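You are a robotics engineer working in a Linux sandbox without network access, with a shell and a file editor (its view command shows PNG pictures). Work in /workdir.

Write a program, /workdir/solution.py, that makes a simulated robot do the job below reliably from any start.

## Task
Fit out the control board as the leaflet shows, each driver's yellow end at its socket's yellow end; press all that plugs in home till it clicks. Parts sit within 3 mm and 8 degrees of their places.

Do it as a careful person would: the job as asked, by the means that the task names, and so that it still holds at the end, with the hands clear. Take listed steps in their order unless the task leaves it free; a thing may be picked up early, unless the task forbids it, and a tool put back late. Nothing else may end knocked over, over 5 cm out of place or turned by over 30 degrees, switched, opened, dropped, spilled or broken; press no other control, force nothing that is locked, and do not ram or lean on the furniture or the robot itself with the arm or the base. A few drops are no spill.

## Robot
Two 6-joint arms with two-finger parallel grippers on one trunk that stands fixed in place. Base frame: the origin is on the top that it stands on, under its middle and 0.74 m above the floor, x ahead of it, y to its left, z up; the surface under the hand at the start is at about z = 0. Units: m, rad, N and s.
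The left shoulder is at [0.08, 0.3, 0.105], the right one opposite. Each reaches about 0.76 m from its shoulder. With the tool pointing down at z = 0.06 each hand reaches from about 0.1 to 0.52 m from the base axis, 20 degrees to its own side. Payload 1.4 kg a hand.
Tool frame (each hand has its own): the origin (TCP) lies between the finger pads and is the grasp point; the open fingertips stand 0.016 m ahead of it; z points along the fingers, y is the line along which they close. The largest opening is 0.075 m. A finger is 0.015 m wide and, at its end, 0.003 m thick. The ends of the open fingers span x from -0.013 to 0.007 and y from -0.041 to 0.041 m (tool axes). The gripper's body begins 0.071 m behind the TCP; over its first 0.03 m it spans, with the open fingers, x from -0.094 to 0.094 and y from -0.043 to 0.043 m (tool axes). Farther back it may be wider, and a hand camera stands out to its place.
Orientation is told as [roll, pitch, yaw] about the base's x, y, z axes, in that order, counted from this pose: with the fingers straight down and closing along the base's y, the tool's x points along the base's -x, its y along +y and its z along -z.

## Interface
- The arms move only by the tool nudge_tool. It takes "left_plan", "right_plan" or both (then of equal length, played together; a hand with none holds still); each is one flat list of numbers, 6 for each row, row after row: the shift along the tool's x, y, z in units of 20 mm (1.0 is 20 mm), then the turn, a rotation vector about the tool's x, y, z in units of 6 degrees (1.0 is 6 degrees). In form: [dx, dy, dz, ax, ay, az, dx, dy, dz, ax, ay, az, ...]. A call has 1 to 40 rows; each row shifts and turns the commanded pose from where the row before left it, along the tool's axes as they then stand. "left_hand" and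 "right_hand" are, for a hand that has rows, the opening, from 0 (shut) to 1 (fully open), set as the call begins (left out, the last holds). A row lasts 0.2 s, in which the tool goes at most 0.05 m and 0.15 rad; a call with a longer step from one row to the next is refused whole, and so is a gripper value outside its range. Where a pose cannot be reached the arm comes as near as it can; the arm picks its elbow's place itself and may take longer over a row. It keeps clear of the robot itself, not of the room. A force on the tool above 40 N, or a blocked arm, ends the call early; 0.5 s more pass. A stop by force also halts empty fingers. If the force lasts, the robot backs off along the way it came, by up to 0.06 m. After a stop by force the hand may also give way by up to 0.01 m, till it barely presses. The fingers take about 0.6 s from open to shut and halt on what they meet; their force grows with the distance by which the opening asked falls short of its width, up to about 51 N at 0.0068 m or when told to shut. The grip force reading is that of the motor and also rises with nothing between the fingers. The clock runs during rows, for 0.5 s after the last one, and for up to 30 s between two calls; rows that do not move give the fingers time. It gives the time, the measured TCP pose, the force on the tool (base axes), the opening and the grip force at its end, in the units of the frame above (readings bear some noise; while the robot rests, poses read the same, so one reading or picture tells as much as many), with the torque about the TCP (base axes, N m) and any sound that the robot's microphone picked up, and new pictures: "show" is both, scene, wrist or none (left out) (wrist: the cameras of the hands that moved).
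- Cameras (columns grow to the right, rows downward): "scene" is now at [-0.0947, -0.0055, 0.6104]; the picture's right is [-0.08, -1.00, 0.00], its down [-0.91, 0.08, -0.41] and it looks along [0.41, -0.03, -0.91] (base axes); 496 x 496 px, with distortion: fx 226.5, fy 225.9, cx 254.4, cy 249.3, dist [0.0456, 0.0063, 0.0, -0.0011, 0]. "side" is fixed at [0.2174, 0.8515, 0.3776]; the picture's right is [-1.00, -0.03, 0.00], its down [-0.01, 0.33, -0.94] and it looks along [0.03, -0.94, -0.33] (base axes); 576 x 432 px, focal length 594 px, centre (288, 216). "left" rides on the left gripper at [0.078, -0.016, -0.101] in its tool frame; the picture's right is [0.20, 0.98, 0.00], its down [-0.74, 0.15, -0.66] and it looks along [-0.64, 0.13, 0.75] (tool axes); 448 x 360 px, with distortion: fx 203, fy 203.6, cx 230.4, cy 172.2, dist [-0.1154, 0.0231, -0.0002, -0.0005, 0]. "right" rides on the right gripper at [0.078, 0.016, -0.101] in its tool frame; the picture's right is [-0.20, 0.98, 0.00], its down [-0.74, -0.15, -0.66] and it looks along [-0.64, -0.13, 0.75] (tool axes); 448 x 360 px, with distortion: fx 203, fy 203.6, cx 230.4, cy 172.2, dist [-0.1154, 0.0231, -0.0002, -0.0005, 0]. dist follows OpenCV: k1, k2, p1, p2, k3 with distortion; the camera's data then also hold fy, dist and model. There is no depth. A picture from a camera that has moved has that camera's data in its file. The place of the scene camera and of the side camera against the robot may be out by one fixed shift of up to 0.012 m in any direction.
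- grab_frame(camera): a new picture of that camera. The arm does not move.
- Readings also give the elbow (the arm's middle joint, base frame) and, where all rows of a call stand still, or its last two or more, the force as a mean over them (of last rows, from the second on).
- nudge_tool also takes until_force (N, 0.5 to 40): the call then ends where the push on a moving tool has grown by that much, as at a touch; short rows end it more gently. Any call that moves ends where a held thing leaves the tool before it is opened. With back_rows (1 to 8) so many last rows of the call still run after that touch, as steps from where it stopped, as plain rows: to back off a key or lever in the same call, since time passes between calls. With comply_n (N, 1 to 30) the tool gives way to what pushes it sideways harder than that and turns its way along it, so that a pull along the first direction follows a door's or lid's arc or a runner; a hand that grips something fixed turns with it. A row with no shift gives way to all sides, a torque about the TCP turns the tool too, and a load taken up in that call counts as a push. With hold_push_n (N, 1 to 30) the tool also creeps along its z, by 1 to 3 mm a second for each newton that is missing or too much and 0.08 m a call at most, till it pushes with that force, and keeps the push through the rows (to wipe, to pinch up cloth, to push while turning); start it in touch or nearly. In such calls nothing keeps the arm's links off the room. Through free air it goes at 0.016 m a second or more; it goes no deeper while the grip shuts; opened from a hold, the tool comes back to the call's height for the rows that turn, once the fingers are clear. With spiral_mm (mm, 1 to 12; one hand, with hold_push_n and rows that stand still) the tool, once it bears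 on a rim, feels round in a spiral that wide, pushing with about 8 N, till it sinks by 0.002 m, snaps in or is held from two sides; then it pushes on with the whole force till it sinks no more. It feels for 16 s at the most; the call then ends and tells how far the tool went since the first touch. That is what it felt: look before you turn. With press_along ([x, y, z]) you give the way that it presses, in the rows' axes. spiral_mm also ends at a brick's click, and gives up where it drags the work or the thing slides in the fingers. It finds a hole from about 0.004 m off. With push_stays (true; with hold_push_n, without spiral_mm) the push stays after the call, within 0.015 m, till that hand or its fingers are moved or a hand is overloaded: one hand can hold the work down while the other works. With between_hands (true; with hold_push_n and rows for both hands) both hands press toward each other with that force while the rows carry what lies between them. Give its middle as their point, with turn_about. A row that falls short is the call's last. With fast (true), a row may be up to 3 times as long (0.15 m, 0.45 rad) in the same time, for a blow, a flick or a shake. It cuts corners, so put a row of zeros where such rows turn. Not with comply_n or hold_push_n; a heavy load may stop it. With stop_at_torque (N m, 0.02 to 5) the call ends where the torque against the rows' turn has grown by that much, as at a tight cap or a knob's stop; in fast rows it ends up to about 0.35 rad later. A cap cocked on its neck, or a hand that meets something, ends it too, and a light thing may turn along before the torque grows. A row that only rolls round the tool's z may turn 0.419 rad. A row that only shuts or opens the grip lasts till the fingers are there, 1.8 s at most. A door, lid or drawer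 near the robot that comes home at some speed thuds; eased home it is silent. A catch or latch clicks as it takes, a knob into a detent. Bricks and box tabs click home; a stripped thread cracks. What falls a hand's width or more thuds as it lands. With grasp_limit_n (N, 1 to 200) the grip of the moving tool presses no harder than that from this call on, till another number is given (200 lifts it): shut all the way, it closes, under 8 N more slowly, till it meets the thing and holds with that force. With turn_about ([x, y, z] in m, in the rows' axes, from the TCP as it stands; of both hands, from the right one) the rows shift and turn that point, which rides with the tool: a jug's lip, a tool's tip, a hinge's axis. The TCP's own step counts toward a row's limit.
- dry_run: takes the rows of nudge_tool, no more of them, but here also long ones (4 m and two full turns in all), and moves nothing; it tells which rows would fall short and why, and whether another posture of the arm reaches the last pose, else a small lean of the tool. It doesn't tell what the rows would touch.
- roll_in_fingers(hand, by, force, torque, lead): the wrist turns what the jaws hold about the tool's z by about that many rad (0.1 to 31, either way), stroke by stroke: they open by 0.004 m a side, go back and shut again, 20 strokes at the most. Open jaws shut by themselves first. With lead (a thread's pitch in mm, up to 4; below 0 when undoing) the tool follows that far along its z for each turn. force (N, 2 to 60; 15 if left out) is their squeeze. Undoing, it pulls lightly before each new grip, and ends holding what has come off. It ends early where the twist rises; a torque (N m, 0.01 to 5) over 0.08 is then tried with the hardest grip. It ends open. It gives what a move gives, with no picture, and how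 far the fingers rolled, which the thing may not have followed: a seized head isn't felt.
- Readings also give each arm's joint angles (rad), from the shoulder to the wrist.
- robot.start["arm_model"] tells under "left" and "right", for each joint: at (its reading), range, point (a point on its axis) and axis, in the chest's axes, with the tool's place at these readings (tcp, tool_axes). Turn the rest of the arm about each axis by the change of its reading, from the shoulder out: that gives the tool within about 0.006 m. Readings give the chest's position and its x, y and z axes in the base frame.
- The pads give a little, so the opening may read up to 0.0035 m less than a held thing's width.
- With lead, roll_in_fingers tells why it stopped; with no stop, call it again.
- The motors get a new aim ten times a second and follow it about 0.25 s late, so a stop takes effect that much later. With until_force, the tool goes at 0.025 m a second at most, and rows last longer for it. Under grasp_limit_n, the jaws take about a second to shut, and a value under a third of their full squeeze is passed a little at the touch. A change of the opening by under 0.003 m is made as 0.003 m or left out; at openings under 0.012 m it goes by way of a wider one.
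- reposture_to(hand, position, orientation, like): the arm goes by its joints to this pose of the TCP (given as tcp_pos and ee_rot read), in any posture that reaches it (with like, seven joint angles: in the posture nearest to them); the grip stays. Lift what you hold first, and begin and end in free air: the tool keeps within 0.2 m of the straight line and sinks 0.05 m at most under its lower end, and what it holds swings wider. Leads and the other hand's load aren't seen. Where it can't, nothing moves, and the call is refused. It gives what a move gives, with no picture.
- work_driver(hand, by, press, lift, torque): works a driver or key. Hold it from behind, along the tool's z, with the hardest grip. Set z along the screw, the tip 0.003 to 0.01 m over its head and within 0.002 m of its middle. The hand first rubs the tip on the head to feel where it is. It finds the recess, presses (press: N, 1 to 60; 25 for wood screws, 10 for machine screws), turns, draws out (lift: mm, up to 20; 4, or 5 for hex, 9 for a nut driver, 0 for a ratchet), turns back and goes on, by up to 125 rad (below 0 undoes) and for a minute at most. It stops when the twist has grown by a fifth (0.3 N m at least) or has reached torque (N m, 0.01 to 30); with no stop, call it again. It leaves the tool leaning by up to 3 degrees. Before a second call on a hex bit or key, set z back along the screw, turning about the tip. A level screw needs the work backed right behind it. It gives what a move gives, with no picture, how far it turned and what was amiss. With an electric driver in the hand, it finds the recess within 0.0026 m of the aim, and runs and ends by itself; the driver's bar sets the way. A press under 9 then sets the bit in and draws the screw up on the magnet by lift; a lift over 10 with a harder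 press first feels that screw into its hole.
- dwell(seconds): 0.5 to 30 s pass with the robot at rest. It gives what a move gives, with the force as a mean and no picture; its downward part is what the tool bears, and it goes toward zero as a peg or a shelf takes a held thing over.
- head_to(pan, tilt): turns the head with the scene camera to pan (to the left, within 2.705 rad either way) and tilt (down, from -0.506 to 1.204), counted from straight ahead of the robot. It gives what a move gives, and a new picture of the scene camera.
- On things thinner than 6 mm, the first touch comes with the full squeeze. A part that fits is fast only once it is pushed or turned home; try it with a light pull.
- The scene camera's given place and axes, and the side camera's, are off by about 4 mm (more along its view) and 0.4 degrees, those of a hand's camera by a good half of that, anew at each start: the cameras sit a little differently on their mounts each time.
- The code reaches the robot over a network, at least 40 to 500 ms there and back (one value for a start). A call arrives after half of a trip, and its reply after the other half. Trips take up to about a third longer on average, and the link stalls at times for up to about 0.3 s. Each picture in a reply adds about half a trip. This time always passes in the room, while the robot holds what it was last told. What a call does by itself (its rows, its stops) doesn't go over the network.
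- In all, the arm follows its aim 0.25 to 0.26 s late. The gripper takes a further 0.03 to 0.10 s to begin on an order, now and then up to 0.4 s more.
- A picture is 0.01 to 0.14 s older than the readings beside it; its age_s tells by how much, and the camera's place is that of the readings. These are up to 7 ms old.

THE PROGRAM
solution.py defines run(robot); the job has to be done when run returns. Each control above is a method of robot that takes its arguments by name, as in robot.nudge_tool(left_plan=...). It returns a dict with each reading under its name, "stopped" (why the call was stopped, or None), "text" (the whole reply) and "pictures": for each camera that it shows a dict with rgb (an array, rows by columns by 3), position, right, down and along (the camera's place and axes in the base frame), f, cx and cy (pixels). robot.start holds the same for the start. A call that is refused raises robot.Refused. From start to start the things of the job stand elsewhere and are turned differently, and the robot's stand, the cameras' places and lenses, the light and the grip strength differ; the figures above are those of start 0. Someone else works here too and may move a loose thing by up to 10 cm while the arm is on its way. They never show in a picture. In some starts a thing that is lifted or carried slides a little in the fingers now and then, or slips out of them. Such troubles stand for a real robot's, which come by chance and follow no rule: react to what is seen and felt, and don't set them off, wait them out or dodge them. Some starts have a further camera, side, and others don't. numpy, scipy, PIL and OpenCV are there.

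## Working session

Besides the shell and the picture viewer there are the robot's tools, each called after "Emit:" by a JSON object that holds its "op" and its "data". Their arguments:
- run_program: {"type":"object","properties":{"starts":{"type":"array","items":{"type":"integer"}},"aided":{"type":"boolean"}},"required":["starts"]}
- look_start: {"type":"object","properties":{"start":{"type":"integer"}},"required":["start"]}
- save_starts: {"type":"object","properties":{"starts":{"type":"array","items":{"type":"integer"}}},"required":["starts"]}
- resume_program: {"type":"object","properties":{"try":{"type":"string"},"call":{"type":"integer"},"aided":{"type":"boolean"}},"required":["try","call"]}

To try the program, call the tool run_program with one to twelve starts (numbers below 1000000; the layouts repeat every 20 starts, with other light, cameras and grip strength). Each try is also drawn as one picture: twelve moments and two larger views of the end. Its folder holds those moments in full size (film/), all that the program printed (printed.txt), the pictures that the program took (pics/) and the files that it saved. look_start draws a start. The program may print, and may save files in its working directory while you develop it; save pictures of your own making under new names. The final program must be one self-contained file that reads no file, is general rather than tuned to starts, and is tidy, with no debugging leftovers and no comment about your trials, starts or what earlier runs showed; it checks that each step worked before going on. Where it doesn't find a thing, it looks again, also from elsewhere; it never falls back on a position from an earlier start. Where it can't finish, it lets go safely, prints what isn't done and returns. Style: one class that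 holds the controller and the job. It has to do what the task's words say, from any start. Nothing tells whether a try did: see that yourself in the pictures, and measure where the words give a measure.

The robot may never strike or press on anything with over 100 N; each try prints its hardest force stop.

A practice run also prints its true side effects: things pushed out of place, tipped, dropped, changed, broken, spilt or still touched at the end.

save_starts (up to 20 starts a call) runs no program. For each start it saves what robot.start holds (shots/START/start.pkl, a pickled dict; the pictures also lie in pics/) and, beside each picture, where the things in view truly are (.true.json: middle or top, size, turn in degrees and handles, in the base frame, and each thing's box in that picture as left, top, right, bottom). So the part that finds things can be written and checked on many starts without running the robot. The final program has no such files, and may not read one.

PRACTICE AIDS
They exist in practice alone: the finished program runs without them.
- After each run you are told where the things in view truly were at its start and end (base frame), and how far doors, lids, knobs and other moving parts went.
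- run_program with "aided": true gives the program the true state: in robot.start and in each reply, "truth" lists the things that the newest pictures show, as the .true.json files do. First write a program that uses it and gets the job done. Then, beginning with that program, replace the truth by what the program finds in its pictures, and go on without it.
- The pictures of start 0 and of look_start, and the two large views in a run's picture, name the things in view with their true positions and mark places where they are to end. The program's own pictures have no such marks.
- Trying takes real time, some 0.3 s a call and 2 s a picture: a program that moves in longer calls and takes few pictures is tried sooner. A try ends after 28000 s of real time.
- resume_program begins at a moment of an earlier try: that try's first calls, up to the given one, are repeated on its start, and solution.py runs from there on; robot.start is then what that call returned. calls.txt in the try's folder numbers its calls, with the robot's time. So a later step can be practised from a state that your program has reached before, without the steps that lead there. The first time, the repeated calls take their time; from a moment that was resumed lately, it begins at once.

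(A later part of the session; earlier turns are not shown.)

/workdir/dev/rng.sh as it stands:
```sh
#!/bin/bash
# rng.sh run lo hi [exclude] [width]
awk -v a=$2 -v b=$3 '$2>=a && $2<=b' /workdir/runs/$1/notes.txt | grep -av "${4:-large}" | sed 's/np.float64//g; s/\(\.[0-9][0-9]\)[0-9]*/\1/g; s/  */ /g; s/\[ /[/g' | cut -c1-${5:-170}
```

View /workdir/v/looks.png

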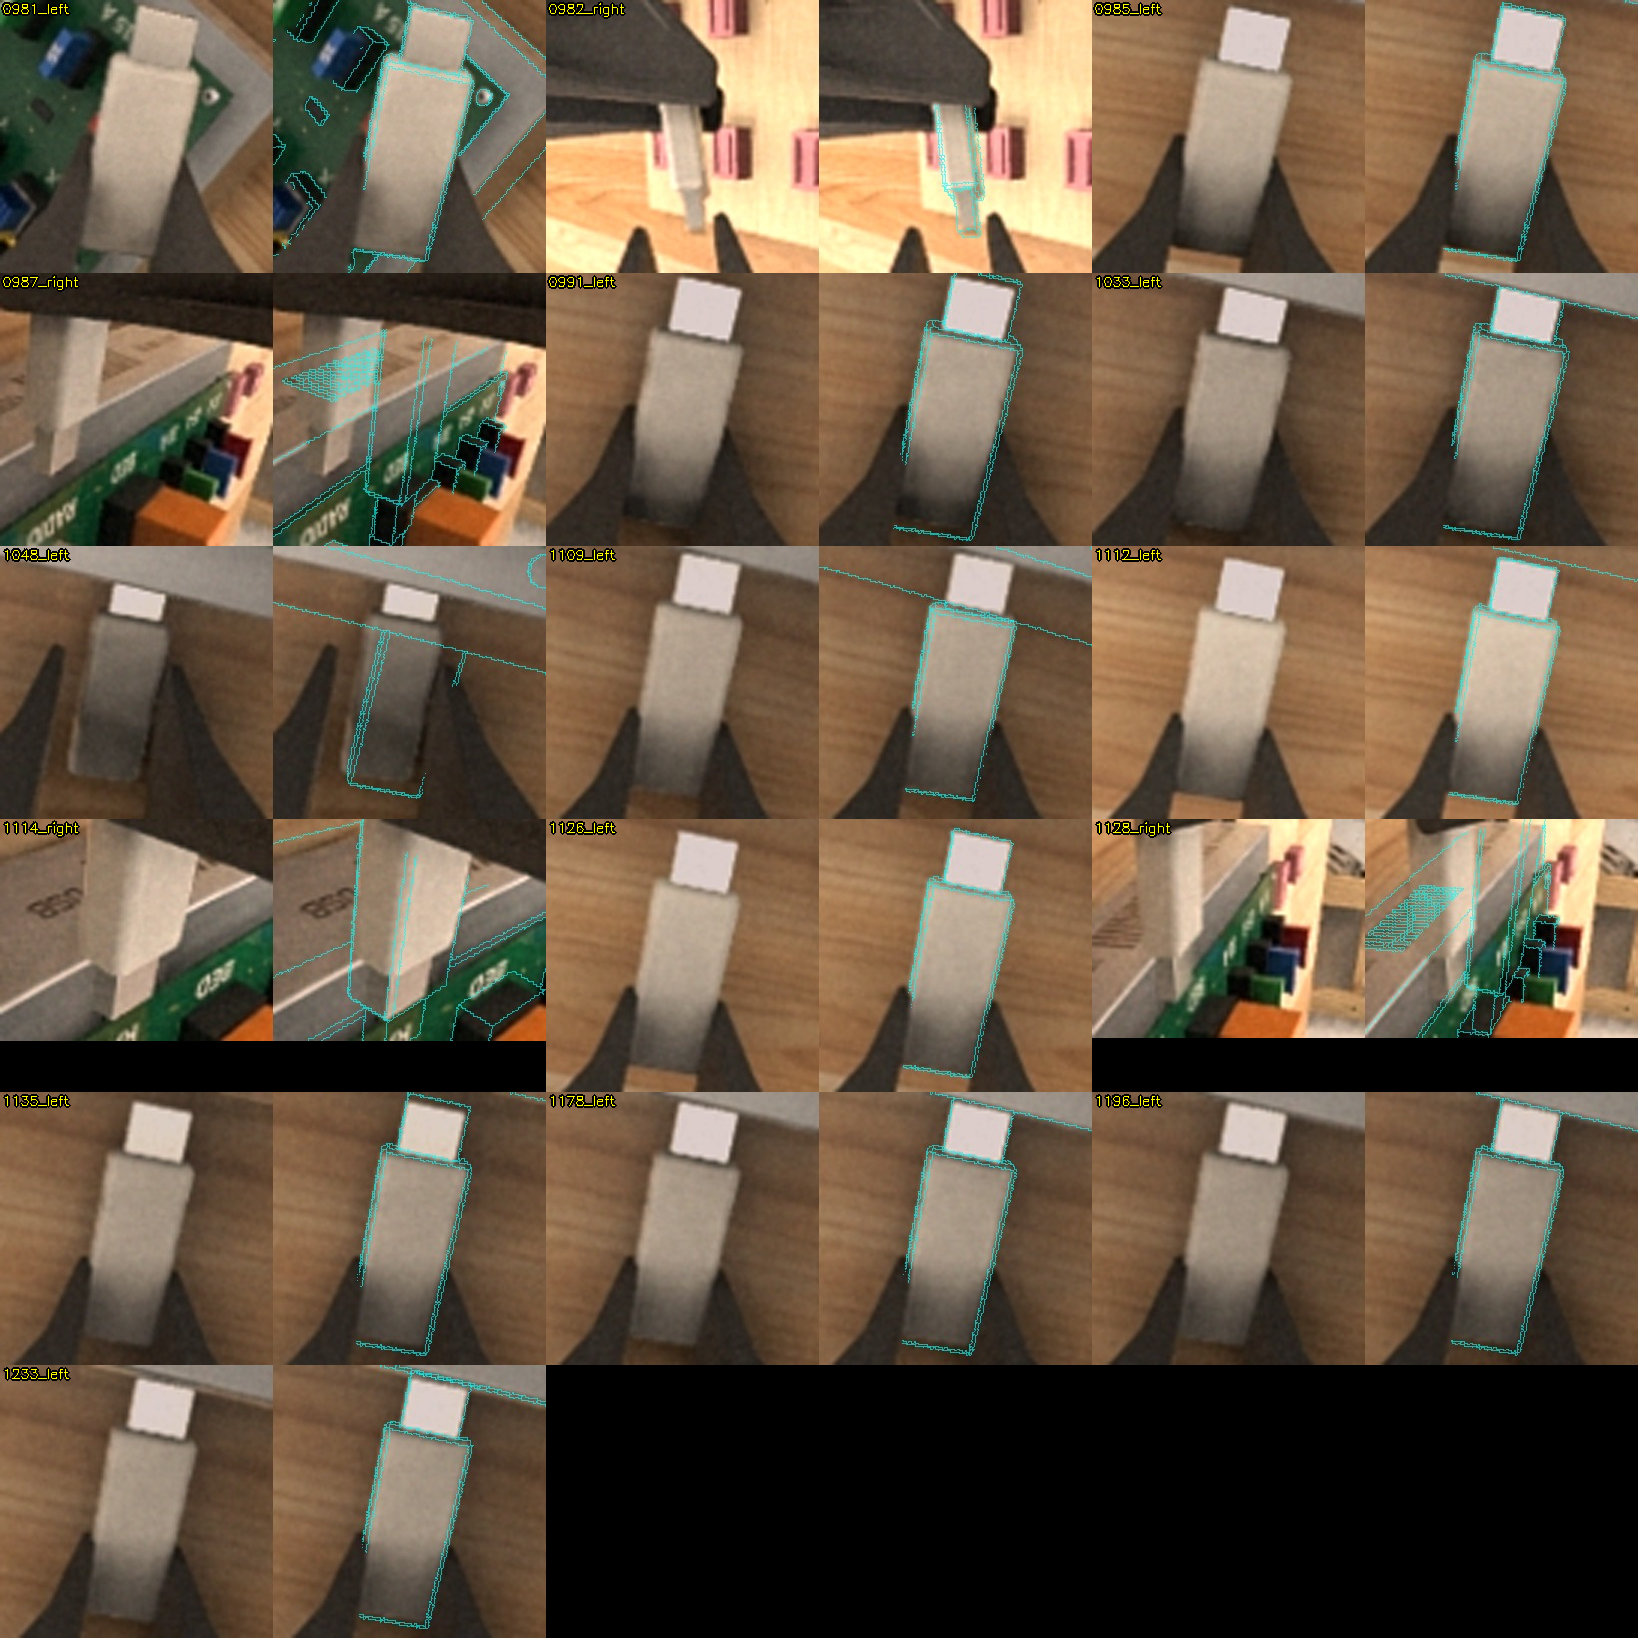

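```bash
cd /workdir/dev; ./rng.sh 023_start51 1100 1330 "large\|settle\|grasp\|press left 5\|press right 5" 170 | cut -d' ' -f2- | head -70; echo; ./rng.sh 023_start48 1101 1400 "large\|settle\|grasp\|press left 5\|press right 5\|press right 8" 170 | cut -d' ' -f2- | head -80; grep -a STEP ../runs/023_start54/notes.txt | cut -c1-40 | tr '\n' ';'
```

```text
1102 PECK [0. 0.] [-0.37 -1.61 9.21 -10.33 9.21 3.24]
1110 PECK [0. 0.] [1.38 0.74 9.32 -3.82 -2.67 -1.16]
1118 PECK [0. 0.] [0.88 -3.84 8.99 -9. -2.51 -1.93]
1126 PECK [0. 0.] [1.63 -0.7 10.75 -5.97 3.57 5.02]
1127 press left 8 [-0.54 8.34 0.58] [-1.22 -4.43 0.31 -13.87 0.46 -3.87] 
1128 press left 13 [-0.04 11.98 1.21] [-1.03 -5.78 0.75 -18.83 0.64 -3.82] 
1130 part stick left left wide True area 1336 colour -0.29 values [2.79 2.81 2.88] miss [-0.68 0.52 0.76 -106.12 -58.6 5.55] odds -0.4
1130 SEAT [-0.09 -1.73 8.33 -112.39 18.77 7.22] 8.99
1131 press left 10 [1.48 9.7 -0.01] [0.15 -2.91 0.87 -13.04 -5.54 2.92] 
1132 press left 14 [1.07 13.28 0.23] [0.63 -4.07 1.15 -19. -6.36 5.13] 
1134 press left 10 [-0.07 11.17 -1.76] [0.29 -2.91 0.81 -14.01 -3.49 -4.32] 
1135 press left 14 [1.07 13.19 -0.35] [0.53 -4.05 1.25 -18.98 -4.35 -3.13] 
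1140 part stick board left wide True area 1283 colour 1.31 values [2.31 3.18] miss [1.98 -14.33 8.05 245.34 54.86 38.14] odds 57.58
1140 END memory stick False True [0.72 16.19 11.31 79.96 6.98 -1.87]
1141 PLAN memory stick 2.25 ['left'] [2.25]
1145 part stick board left wide True area 1092 colour 1.26 values [3.28 3.23 3.35] miss [0.13 -0.17 -0.38 66.74 44.36 38.15] odds -3.13
1150 part stick board left near True area 1293 colour 0.48 values [3.05] miss [-0.17 -0.18 0.57 36.49 11.89 2.18] odds -4.13
1155 part stick board left near True area 1285 colour 0.74 values [3.17] miss [-0.03 -0.23 0.38 15.69 19.53 15.47] odds -4.74
1158 blocked left [-5.95 1.07 -17.74 22. 33.67 -12.11]
1158 SETBACK the left hand is held off the stick
1160 PLAN memory stick 4.53 ['right', 'left'] [0.46 3.02]
1164 part stick board right wide True area 645 colour 0.64 values [3.58 3.56 3.6 ] miss [-0.78 1.62 0.59 52.9 -20.42 -23.33] odds -0.28
1169 part stick board right near True area 695 colour 0.17 values [3.7] miss [0.63 0.87 -2.23 115.61 -25.85 -5.84] odds -2.3
1174 part stick board right near True area 696 colour 0.36 values [3.53] miss [0.23 1.02 1.16 104.23 -4.84 11.44] odds -2.92
1179 shut right 17.2 18.0 54.9 [1.47 0.95 -0.07]
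1181 part stick right right near True area 1625 colour 0.12 values [2.49] miss [0.76 2.56 0.13 141.15 -29.15 -14.19] odds 0.02
1181 PLAN memory stick 10.56 ['right'] [10.56]
1183 part stick right right wide True area 1484 colour -0.69 values [2.62 2.69] miss [-0.92 -0.62 3.64 -1.52 -22.56 21.24] odds -2.75
1187 part stick right right wide True area 1176 colour 0.14 values [2.72 2.83 3.65] miss [-0.75 -1.08 -1.32 -225.31 0.94 31.21] odds -0.06
1187 hold left inf 
1187 SETBACK the left hand cannot back the control board
1189 PLAN memory stick 4.68 ['right', 'left'] [0.44 2.66]
1191 part stick right right wide True area 1618 colour -0.75 values [3.21 3.25] miss [-0.15 0.94 4.14 -97.17 6.51 17.39] odds 0.24
1193 part stick right left wide True area 1529 colour 0.46 values [2.19 2.32 2.32] miss [-3.95 -0.98 -1.88 -87.53 -138.1 7.62] odds 2.65
1196 part stick right left wide True area 1015 colour -0.01 values [3.1 3.02 3.21] miss [0.82 -0.84 -1.28 43.79 -7.57 -7.43] odds -1.64
1199 part stick right left near True area 1208 colour 0.06 values [2.95] miss [0.16 0.05 -0.15 1.42 -8.62 -5.5 ] odds -3.18
1204 part stick right left wide True area 1205 colour -0.16 values [2.9 2.91] miss [0.07 0.52 -2.71 40.29 -37.34 -20.86] odds -2.95
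1209 shut left 17.2 18.0 55.3 [0.4 0.98 0.13]
1212 part stick left left wide True area 1280 colour -0.24 values [2.01 2.04] miss [-0.65 -0.04 2.35 -20.74 -19.46 4.47] odds -1.99
1213 part stick left right wide True area 1063 colour -0.15 values [3.29 3.19 3.32] miss [-0.95 -0.39 -5.66 27.71 10.11 -11.52] odds -1.36
1214 PLAN memory stick 2.64 ['left'] [2.64]
1216 part stick left left near True area 1254 colour 0.35 values [3.07] miss [0.03 0.34 0.2 -1.1 -1.55 -8.2 ] odds -3.47
1218 part stick left right near True area 586 colour -0.25 values [2.85] miss [0.59 -0.25 0.15 -6.45 -23.64 -11.78] odds -2.71
1223 part stick left left wide True area 1274 colour -0.3 values [2.77 2.94 2.97] miss [-1.11 2.4 0.05 -137.01 -59.26 -4.97] odds 23.87
1223 hold right 0.24 [0.09 0.1 0.03]
1233 press right 7 [-0.79 -8.69 -0.75] [0.06 -0.73 -0.35 -3.27 -1.45 -7.75] 
1241 PECK [0. 0.] [-1.56 2.46 10.48 6.86 -2.17 -6.35]
1247 PECK [0. 0.] [-0.94 0.44 9.96 9.86 -1.73 5.5 ]
1253 PECK [0. 0.] [0.98 3.42 10.94 -1.85 0.51 0.09]
1261 PECK [0. 0.] [-1.86 5.88 9.61 3.42 -5.93 -6.62]
1261 SETBACK the stick is held off its socket
1265 PLAN memory stick 6.34 ['left'] [6.34]
1268 part stick left left near True area 1360 colour -0.17 values [3.26] miss [0.02 0.16 -1.24 -8.6 -23.72 -13.09] odds -3.48
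1270 part stick left right wide True area 587 colour -0.68 values [2.31 2.62] miss [0.46 0.05 -0.26 134.13 28.87 87.54] odds -0.38
1274 part stick left left near True area 1244 colour -0.28 values [2.9] miss [-0.11 -0.84 0.75 -154.99 -63.71 -26.49] odds -0.42
1274 hold right 0.22 [0.09 0.1 0.03]
1283 press right 7 [0.32 -7.27 -0.24] [-0.87 -1.19 0.47 0.06 1.28 0.65] 
1288 PECK [0. 0.] [-0.67 1.02 9.15 -10.43 -6.1 3.9 ]
1296 PECK [0. 0.] [-0.44 -0.64 12.58 8.94 4.6 5.81]
1304 PECK [0. 0.] [-0.16 1.93 9.64 4.16 1.74 -3.36]
1311 PECK [0. 0.] [-2.63 1.08 10.52 10.24 -1.35 4.68]
1312 press left 8 [-1.05 8.12 0.42] [-1.3 -3.74 0.79 -15.91 0.13 -5.85] 
1313 press left 13 [-1.34 14.36 0.5 ] [-0.89 -5.17 1.43 -20.9 -2.7 -9.34] 
1315 part stick left left near True area 1307 colour -0.32 values [2.91] miss [-0.38 -0.47 -0.39 -28.35 -43.43 -1.25] odds -2.88
1315 SEAT [-1.01 1.73 9.39 38.61 -10.92 2.71] 9.65
1316 press left 2 [-0.95 0.2 -0.43] [-4.55 7.03 -2.75 27.68 10.61 4.2 ] 
1317 PULL 10.29
1325 PECK [0. 0.] [-0.25 1.45 11.64 -7.5 2.12 -6.51]

1101 END radio card True True [-0.5 -0.51 1.29 8.44 8.11 -3.75]
1101 STEP memory stick
1129 idea [327. -331. 15.] 2 stick ivory 3066 736 [0.03 1. 0.02]
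1129 PLAN memory stick 2.15 ['right'] [2.15]
1132 part stick None right near True area 900 colour 1.34 values [2.74] miss [1.81 0.45 0.74 13.09 21.06 -8.31] odds -1.94
1137 part stick None right wide True area 1091 colour 0.68 values [2.56 2.59] miss [0.68 0.11 -0.4 16.85 -1.79 21.33] odds -3.87
1142 part stick None right near True area 1093 colour 0.8 values [2.37] miss [-0.55 -0.05 0.1 3.7 -14.75 6.24] odds -4.34
1145 shut right 16.9 18.0 54.9 [0.17 -0.17 -0.16]
1147 part stick right right near True area 1114 colour 0.2 values [2.74] miss [-0.06 -0. 0.83 -3.01 -9.74 16.31] odds -2.3
1147 PLAN memory stick 1.91 ['right'] [1.91]
1149 part stick right right near True area 1114 colour -0.2 values [3.15] miss [-0.1 0.06 0.27 -15.29 -8.22 5.79] odds -3.64
1151 part stick right left near True area 649 colour 0.46 values [2.11] miss [-0.06 1.17 1.13 7.42 -4.35 -15.52] odds -2.65
1154 part stick right right wide True area 1136 colour -0.65 values [3.28 3.54 3.6 ] miss [0.82 2.05 2.28 -153.08 55.91 8.55] odds 20.63
1154 hold left 0.25 [0.09 0.09 0.03]
1166 press left 7 [6.37 6.82 0.39] [-0.83 0.75 -0.85 -1.14 2.06 1.07] 
1174 PECK [0. 0.] [-0.52 2.47 9.86 3.6 0.97 7.53]
1181 PECK [0. 0.] [1.23 1.22 9.78 2.92 0.37 0.38]
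1188 PECK [0. 0.] [1.75 3.39 10.57 6.76 0.49 3.39]
1193 PECK [0. 0.] [1.12 2.78 10.59 10.5 -1.47 5.52]
1195 press right 13 [-5.91 -12.14 -1. ] [1.68 4.89 1.12 13.44 -11.03 10.29] 
1197 part stick right right near True area 1218 colour -0.26 values [3.65] miss [0.29 -0.23 0.91 9.2 20.89 -15.91] odds -3.4
1197 SEAT [0.53 3.4 10.14 6.34 9.07 7.51] 10.24
1198 press right 2 [0.96 0.76 -0.32] [-5.46 -6.71 -3.35 -29.95 22.87 1.2 ] 
1199 PULL 10.26
1207 PECK [0. 0.] [-0.37 1.05 12.23 -6.25 0.34 -0.29]
1213 PECK [0. 0.] [0.95 3.6 11.64 3.2 0.35 2.96]
1221 PECK [0. 0.] [0.14 1.36 11.34 -2.48 -4. 0.87]
1229 PECK [0. 0.] [0.24 2.7 12.06 -8.89 -0.46 -1.41]
1231 press right 13 [-6.24 -12.74 1.03] [2.09 4.57 0.66 12.54 -10.65 10.32] 
1233 part stick right right wide True area 1245 colour -0.38 values [3.06 3.54] miss [0.4 0.07 2.35 -3.69 40.83 3.67] odds -2.59
1233 SEAT [-0.05 3.25 11.81 -14.58 13.63 -2.22] 11.99
1234 press right 2 [-0.43 0.46 -0.32] [-5.17 -4.85 -2.96 -19.84 16.73 -1.11] 
1235 PULL 7.58
1243 PECK [0. 0.] [0.89 -0.6 12.92 -5.41 -3.74 -7.76]
1251 PECK [0. 0.] [-0.17 5.27 12.59 -4.21 -7.64 -3.63]
1259 PECK [0. 0.] [0.25 4.61 11.6 -1.65 -3.31 -3.58]
1267 PECK [0. 0.] [-0.04 2.98 11.26 -1.45 6.32 1.32]
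1269 press right 13 [-4.34 -10.94 0.31] [1.63 3.38 0.61 15.3 -5.41 6.98] 
1271 part stick right right near True area 1229 colour -0.42 values [3.37] miss [0.31 0.07 0.71 10.25 24.04 -0.71] odds -2.64
1271 SEAT [0.98 4.17 10.43 -0.44 19.52 -1.02] 10.6
1272 press right 2 [-0.82 -0.7 -0.48] [-5.31 -4.84 -2.77 -17.63 21.11 -3.54] 
1273 PULL 8.83
1281 PECK [0. 0.] [-1.49 0.07 12.14 -6.64 -5.45 -3.99]
1286 PECK [0. 0.] [-0.36 0.62 12.92 1.51 5.42 -1.12]
1294 PECK [0. 0.] [-0. -2.95 14.89 -12.18 -2.28 -8.98]
1302 PECK [0. 0.] [0.61 2.14 12.9 -5.6 -0.53 -4.98]
1304 press right 13 [-4.48 -10.88 0.34] [1.61 4.27 1.34 15.52 -11.31 9.34] 
1306 part stick right right near True area 1237 colour -0.29 values [3.11] miss [0.35 0.2 0.7 8.3 27.84 10.8 ] odds -2.66
1306 SEAT [-0.17 3.26 12.97 -5.49 9.84 -7.28] 13.08
1307 press right 2 [-0.28 0.28 -0.18] [-5. -4.84 -2.1 -20.13 16.06 -1.08] 
1308 PULL 8.46
1316 PECK [0. 0.] [-0.12 -1.25 12.56 -13.26 2.13 -2.99]
1324 PECK [0. 0.] [-1.2 -1.64 12.01 -10.65 9.84 -6. ]
1332 PECK [0. 0.] [-0.43 4.72 11.49 -9.65 5.96 -5.05]
1340 PECK [0. 0.] [1.27 3.84 12.27 -3.88 2.33 1.12]
1342 press right 13 [-6.03 -11.82 0.03] [1.29 4.41 0.72 14.65 -7.82 -2.23] 
1344 part stick right right near True area 1215 colour -0.45 values [3.07] miss [0.37 -0.12 0.4 -1.45 35.13 6.36] odds -2.69
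1344 SEAT [0.11 4.03 12.39 1.63 5.48 -1.99] 12.45
1345 press right 2 [-0.49 -0.47 -0.13] [-6.18 -4.1 -1.95 -22.88 25.7 -2.26] 
1346 PULL 9.17
1354 PECK [0. 0.] [-0.69 2.93 12.6 -13.09 -1.41 -5.13]
1362 PECK [0. 0.] [-0.85 6.78 11.56 2.28 2.79 -4.41]
1369 PECK [0. 0.] [0.84 -1.14 12.47 -4.72 -4.21 -2.85]
1376 PECK [0. 0.] [0.11 4.93 11.53 0. 0.26 2.35]
1378 press right 13 [-6.01 -11.64 -1.19] [1.5 3.71 1.75 17.95 0.26 -8.09] 
1380 part stick right right wide True area 1209 colour -0.38 values [2.74 2.92] miss [-0.99 -2.21 1.74 121.59 -54.26 -2.63] odds 2.3
1380 SEAT [0.3 3.61 14.06 -133.02 -28.27 -13.29] 14.89
1381 press right 2 [-0.56 -0.01 -0.44] [-4.11 -2.9 -0.22 -14.33 16. 1.02] 
1382 PULL 5.13
1386 PECK [-0.75 0.5 ] [0.6 1.22 10.81 0.73 6.38 -3.45]
1394 PECK [-0.75 0.5 ] [-1.44 1.26 11.7 -4.08 -1.09 -8.39]
0 0 STEP X driver;353 165 STEP Y driver;479 250 STEP Z1 driver;591 326 STEP Z2 driver;693 397 STEP extruder driver;874 516 STEP 10 A fuse;975 583 STEP 15 A fuse;1118 679 STEP 30 A fuse;1239 766 STEP relay;1348 835 STEP radio card;1399 872 STEP memory stick;1563 967 STEP fan bridge;
```

```bash
cd /workdir/dev; cat t59.py; python3 t59.py 023_start48 1199 1270 | cut -c1-200
```

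```text
from rec import *
from a_geometry import *
L=load(sys.argv[1]); a,b=map(int,sys.argv[2:4])
for n in range(a,b+1):
    name,kw,r=L[n]
    for h in HANDS:
        if h+'_plan' in kw:
            M=tool_reading(L[n-1][2] if h+'_tcp_pos' in L[n-1][2] else r,h); rows=np.reshape(kw[h+'_plan'],(-1,6))
            print(n,h,len(rows),'asked',M[:3,:3]@rows[:,:3].sum(0)*20,'went',(tool_reading(r,h)-M)[:3,3]*1e3,'at',np.array(r[h+'_tcp_pos'])*1e3,'F',r[h+'_contact_force'],kw.get(h+'_hand',''),r['stopped'] or '')
1199 right 1 asked [ 2.79  4.82 -0.77] went [2.1 4.3 1. ] at [ 364.6 -118.6   34.4] F [3.1, 1.7, 0.5]  
1200 right 1 asked [ 4.81  7.1  -3.11] went [ 4.4  6.4 -1.9] at [ 369.  -112.2   32.5] F [-1.8, -0.8, -1.1]  
1201 right 1 asked [ 0.4   0.56 -1.22] went [0.6 0.1 0. ] at [ 369.6 -112.1   32.5] F [-0.6, 0.2, 0.2]  
1202 right 1 asked [-0.2   0.39 -1.22] went [ 0.   0.6 -2.5] at [ 369.6 -111.5   30. ] F [-1.1, -1.2, -1.2]  
1203 right 1 asked [-0.2  -0.29  1.28] went [0.9 0.  0.7] at [ 370.5 -111.5   30.7] F [1.7, 1.1, -0.4]  
1204 right 1 asked [-1.1  -0.37  0.57] went [-0.5  0.7 -0.2] at [ 370.  -110.8   30.5] F [0.6, 0.4, -0.1]  
1205 right 1 asked [-0.6  -1.13  0.77] went [-1.4 -1.4 -0.9] at [ 368.6 -112.2   29.6] F [2.3, 0.9, 0.5]  
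1206 right 9 asked [22.08 33.07  4.74] went [1.  3.8 2.5] at [ 369.6 -108.4   32.1] F [-4.3, -5.8, 0.0]  
1207 right 2 asked [-21.25 -29.05  -0.44] went [ 0.  -2.4  0.4] at [ 369.6 -110.8   32.5] F [2.1, 0.5, -0.3]  
1208 right 1 asked [-0.2  -1.36 -1.24] went [-0.4  0.5 -2. ] at [ 369.2 -110.3   30.5] F [1.3, 1.2, 0.6]  
1209 right 1 asked [ 0.2  -1.92  0.76] went [-0.1 -0.8  0.7] at [ 369.1 -111.1   31.2] F [0.0, 0.9, -0.4]  
1210 right 1 asked [ 0.3  -1.18  0.06] went [-0.2 -1.   0. ] at [ 368.9 -112.1   31.2] F [0.4, 0.0, 0.8]  
1211 right 1 asked [ 0.49 -0.23  0.06] went [ 0.4 -0.5  0.3] at [ 369.3 -112.6   31.5] F [1.0, 0.2, 0.2]  
1212 right 9 asked [21.95 32.78  4.82] went [1.7 3.6 2.6] at [ 371.  -109.    34.1] F [-1.7, -5.0, 0.2]  
1213 right 2 asked [-20.37 -28.99  -0.68] went [ 0.  -2.2  0.7] at [ 371.  -111.2   34.8] F [2.4, 2.4, 0.3]  
1214 right 1 asked [-1.61 -1.26 -3.55] went [-1.1 -0.1 -3.1] at [ 369.9 -111.3   31.7] F [-0.8, -0.3, 0.0]  
1215 right 1 asked [-0.51 -1.21 -0.45] went [-0.2  0.3 -0.3] at [ 369.7 -111.    31.4] F [-1.1, -0.9, -0.3]  
1216 right 1 asked [-0.31 -1.54 -0.15] went [ 0.8 -1.3  0.4] at [ 370.5 -112.3   31.8] F [2.0, 3.0, -0.1]  
1217 right 1 asked [-1.11 -0.27 -0.55] went [-1.1 -1.  -1.2] at [ 369.4 -113.3   30.6] F [0.6, -0.2, -0.2]  
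1218 right 1 asked [-0.01  0.7   0.64] went [-0.9  0.6  0.1] at [ 368.5 -112.7   30.7] F [0.1, -0.9, -0.6]  
1219 right 1 asked [0.89 0.07 0.54] went [0.3 0.  0.2] at [ 368.8 -112.7   30.9] F [0.0, -0.7, -0.4]  
1220 right 9 asked [22.03 32.82  4.54] went [1.8 3.6 1.5] at [ 370.6 -109.1   32.4] F [-4.1, -4.7, -0.4]  
1221 right 2 asked [-20.47 -29.06  -1.47] went [-0.3 -1.6  0.3] at [ 370.3 -110.7   32.7] F [0.8, 0.5, -0.1]  
1222 right 1 asked [-0.91 -2.   -1.46] went [-0.1 -0.9 -2.4] at [ 370.2 -111.6   30.3] F [1.4, 1.1, 0.6]  
1223 right 1 asked [-0.81 -1.13  0.94] went [-0.3 -0.7  1.1] at [ 369.9 -112.3   31.4] F [1.3, 0.3, -0.8]  
1224 right 1 asked [-0.51 -0.45 -0.16] went [-0.1 -0.2 -0.1] at [ 369.8 -112.5   31.3] F [1.1, 0.8, 0.7]  
1225 right 1 asked [-0.41 -0.28 -0.06] went [-1.  -0.2  0.1] at [ 368.8 -112.7   31.4] F [0.7, 1.0, 0.3]  
1226 right 1 asked [ 0.59 -0.09 -0.16] went [ 0.1 -0.1 -0.1] at [ 368.9 -112.8   31.3] F [-0.9, 0.5, -0.2]  
1227 right 1 asked [ 0.49 -0.01 -0.06] went [ 0.   0.  -0.1] at [ 368.9 -112.8   31.2] F [-0.9, 0.4, 0.2]  
1228 right 9 asked [21.92 32.68  4.61] went [1.3 3.9 2.4] at [ 370.2 -108.9   33.6] F [-3.5, -6.0, -0.3]  
1229 right 2 asked [-20.75 -28.59  -0.48] went [ 0.  -2.7  0.6] at [ 370.2 -111.6   34.2] F [2.5, 1.0, 0.3]  
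1230 right 11 asked [32.26 46.18  6.41] went [1.2 3.  0. ] at [ 371.4 -108.6   34.2] F [-3.2, -7.6, 0.5]  
1231 right 7 asked [20.25 29.81  3.92] went [1.1 1.4 0.3] at [ 372.5 -107.2   34.5] F [-5.8, -12.4, 0.4]  
1232 right 5 asked [-50.73 -71.61  -7.  ] went [-1.8 -2.9  0.3] at [ 370.7 -110.1   34.8] F [2.0, 0.8, 0.8]  
1233 right 1 asked [0. 0. 0.] went [-0.2  0.2 -0.2] at [ 370.5 -109.9   34.6] F [-0.2, -0.8, 0.5]  
1234 right 6 asked [-10.71 -17.71  -1.22] went [ -7.9 -11.2  -2.2] at [ 362.6 -121.1   32.4] F [0.0, -0.3, -0.7]  
1235 right 1 asked [ 2.82  6.55 -0.97] went [ 4.3  4.1 -0.3] at [ 366.9 -117.    32.1] F [2.2, 1.8, 0.6]  
1236 right 1 asked [ 2.62  5.43 -1.17] went [ 0.4  4.9 -0.4] at [ 367.3 -112.1   31.7] F [-2.1, -0.9, -0.2]  
1237 right 1 asked [ 2.21  0.43 -0.76] went [ 2.5  0.7 -0.3] at [ 369.8 -111.4   31.4] F [-1.9, -0.7, 0.0]  
1238 right 1 asked [-0.29 -0.35 -0.45] went [-0.1  0.2  0.2] at [ 369.7 -111.2   31.6] F [-1.6, -0.8, -0.1]  
1239 right 1 asked [-0.19 -0.55 -0.65] went [ 0.2 -0.1 -0.1] at [ 369.9 -111.3   31.5] F [0.0, -0.2, -0.1]  
1240 right 1 asked [-0.4  -0.52 -0.55] went [-0.4  0.6 -1.2] at [ 369.5 -110.7   30.3] F [1.9, 0.9, 0.7]  
1241 right 1 asked [ 0.   -1.18  0.66] went [ 0.4 -1.7 -0.1] at [ 369.9 -112.4   30.2] F [-0.6, -0.5, 1.0]  
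1242 right 9 asked [22.03 32.76  4.76] went [0.1 3.4 0.5] at [ 370.  -109.    30.7] F [-1.1, -3.1, 1.1]  
1243 right 2 asked [-22.23 -29.29  -2.4 ] went [ 0.5 -2.9 -0.2] at [ 370.5 -111.9   30.5] F [1.4, 1.5, -0.8]  
1244 right 1 asked [-1.01 -0.18  0.47] went [-0.8  1.3 -0.7] at [ 369.7 -110.6   29.8] F [4.3, 2.5, -0.3]  
1245 right 1 asked [-0.21 -1.55  1.18] went [-0.4 -0.4  0.4] at [ 369.3 -111.    30.2] F [3.5, 2.5, 1.0]  
1246 right 1 asked [ 0.19 -1.2   0.78] went [-0.6 -1.5 -0.2] at [ 368.7 -112.5   30. ] F [0.7, 0.0, 0.5]  
1247 right 1 asked [0.78 0.25 0.99] went [-0.5  0.3  0. ] at [ 368.2 -112.2   30. ] F [-0.3, 0.8, -0.5]  
1248 right 1 asked [ 1.28 -0.1   0.99] went [ 1.4 -0.9  1. ] at [ 369.6 -113.1   31. ] F [0.5, 0.9, -1.1]  
1249 right 1 asked [-0.12  0.76 -0.  ] went [0.4 0.6 0.8] at [ 370.  -112.5   31.8] F [0.0, -0.1, -0.2]  
1250 right 8 asked [21.78 32.33  4.88] went [0.5 3.5 2.5] at [ 370.5 -109.    34.3] F [-3.0, -5.0, -0.8]  
1251 right 2 asked [-21.5  -28.57  -0.67] went [-1.  -2.5  2.1] at [ 369.5 -111.5   36.4] F [2.7, 2.1, -0.6]  
1252 right 1 asked [-0.03 -0.99 -5.39] went [ 0.2  0.1 -5.7] at [ 369.7 -111.4   30.7] F [0.6, 0.7, 0.9]  
1253 right 1 asked [-0.23 -1.14  0.31] went [-0.3  0.4 -0.1] at [ 369.4 -111.    30.6] F [0.0, -0.4, -0.1]  
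1254 right 1 asked [ 0.07 -1.57  0.42] went [ 0.7 -0.7  0. ] at [ 370.1 -111.7   30.6] F [1.0, 1.4, -0.3]  
1255 right 1 asked [-0.64 -0.9   0.42] went [-0.7 -0.4  0.1] at [ 369.4 -112.1   30.7] F [-0.2, 1.3, -0.1]  
1256 right 1 asked [ 0.06 -0.53  0.32] went [0.1 0.  0. ] at [ 369.5 -112.1   30.7] F [0.0, 0.8, 0.2]  
1257 right 1 asked [-0.04 -0.55  0.32] went [-0.7 -1.6  1.3] at [ 368.8 -113.7   32. ] F [0.6, -0.1, -0.5]  
1258 right 9 asked [22.42 33.54  4.69] went [2.  4.7 2.6] at [ 370.8 -109.    34.6] F [-1.4, -4.4, 0.3]  
1259 right 2 asked [-20.54 -28.64  -0.46] went [-0.4 -2.1  1.1] at [ 370.4 -111.1   35.7] F [2.7, 1.3, 0.3]  
1260 right 1 asked [-0.94 -1.64 -4.67] went [ 0.1 -1.  -5.2] at [ 370.5 -112.1   30.5] F [1.7, 0.5, 0.9]  
1261 right 1 asked [-1.04 -0.68  0.53] went [-1.   1.  -0.4] at [ 369.5 -111.1   30.1] F [1.1, 0.0, 0.1]  
1262 right 1 asked [-0.05 -1.7   0.94] went [ 0.3 -1.3  0.4] at [ 369.8 -112.4   30.5] F [0.7, 0.9, -0.4]  
1263 right 1 asked [-0.35 -0.42  0.54] went [-0.6 -0.8  0.9] at [ 369.2 -113.2   31.4] F [0.5, 1.2, 0.2]  
1264 right 1 asked [ 0.25  0.36 -0.36] went [-0.3  0.3 -0.1] at [ 368.9 -112.9   31.3] F [0.2, 1.0, 0.1]  
1265 right 1 asked [ 0.55  0.06 -0.26] went [ 0.5 -0.5  0. ] at [ 369.4 -113.4   31.3] F [-0.2, 0.6, -0.3]  
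1266 right 9 asked [22.11 32.95  4.8 ] went [1.5 4.  2.5] at [ 370.9 -109.4   33.8] F [-3.5, -5.7, -0.4]  
1267 right 2 asked [-20.64 -28.84  -0.65] went [-0.4 -1.5  0.3] at [ 370.5 -110.9   34.1] F [2.1, 1.8, 0.7]  
1268 right 11 asked [32.02 46.33  7.  ] went [1.  2.2 0.1] at [ 371.5 -108.7   34.2] F [-4.3, -8.3, 0.3]  
1269 right 7 asked [20.15 29.87  4.26] went [0.8 1.  0.1] at [ 372.3 -107.7   34.3] F [-5.6, -11.9, 0.0]  
1270 right 5 asked [-51.07 -72.97  -7.74] went [-1.6 -2.8  0.2] at [ 370.7 -110.5   34.5] F [-3.1, -2.6, -0.8]  
```

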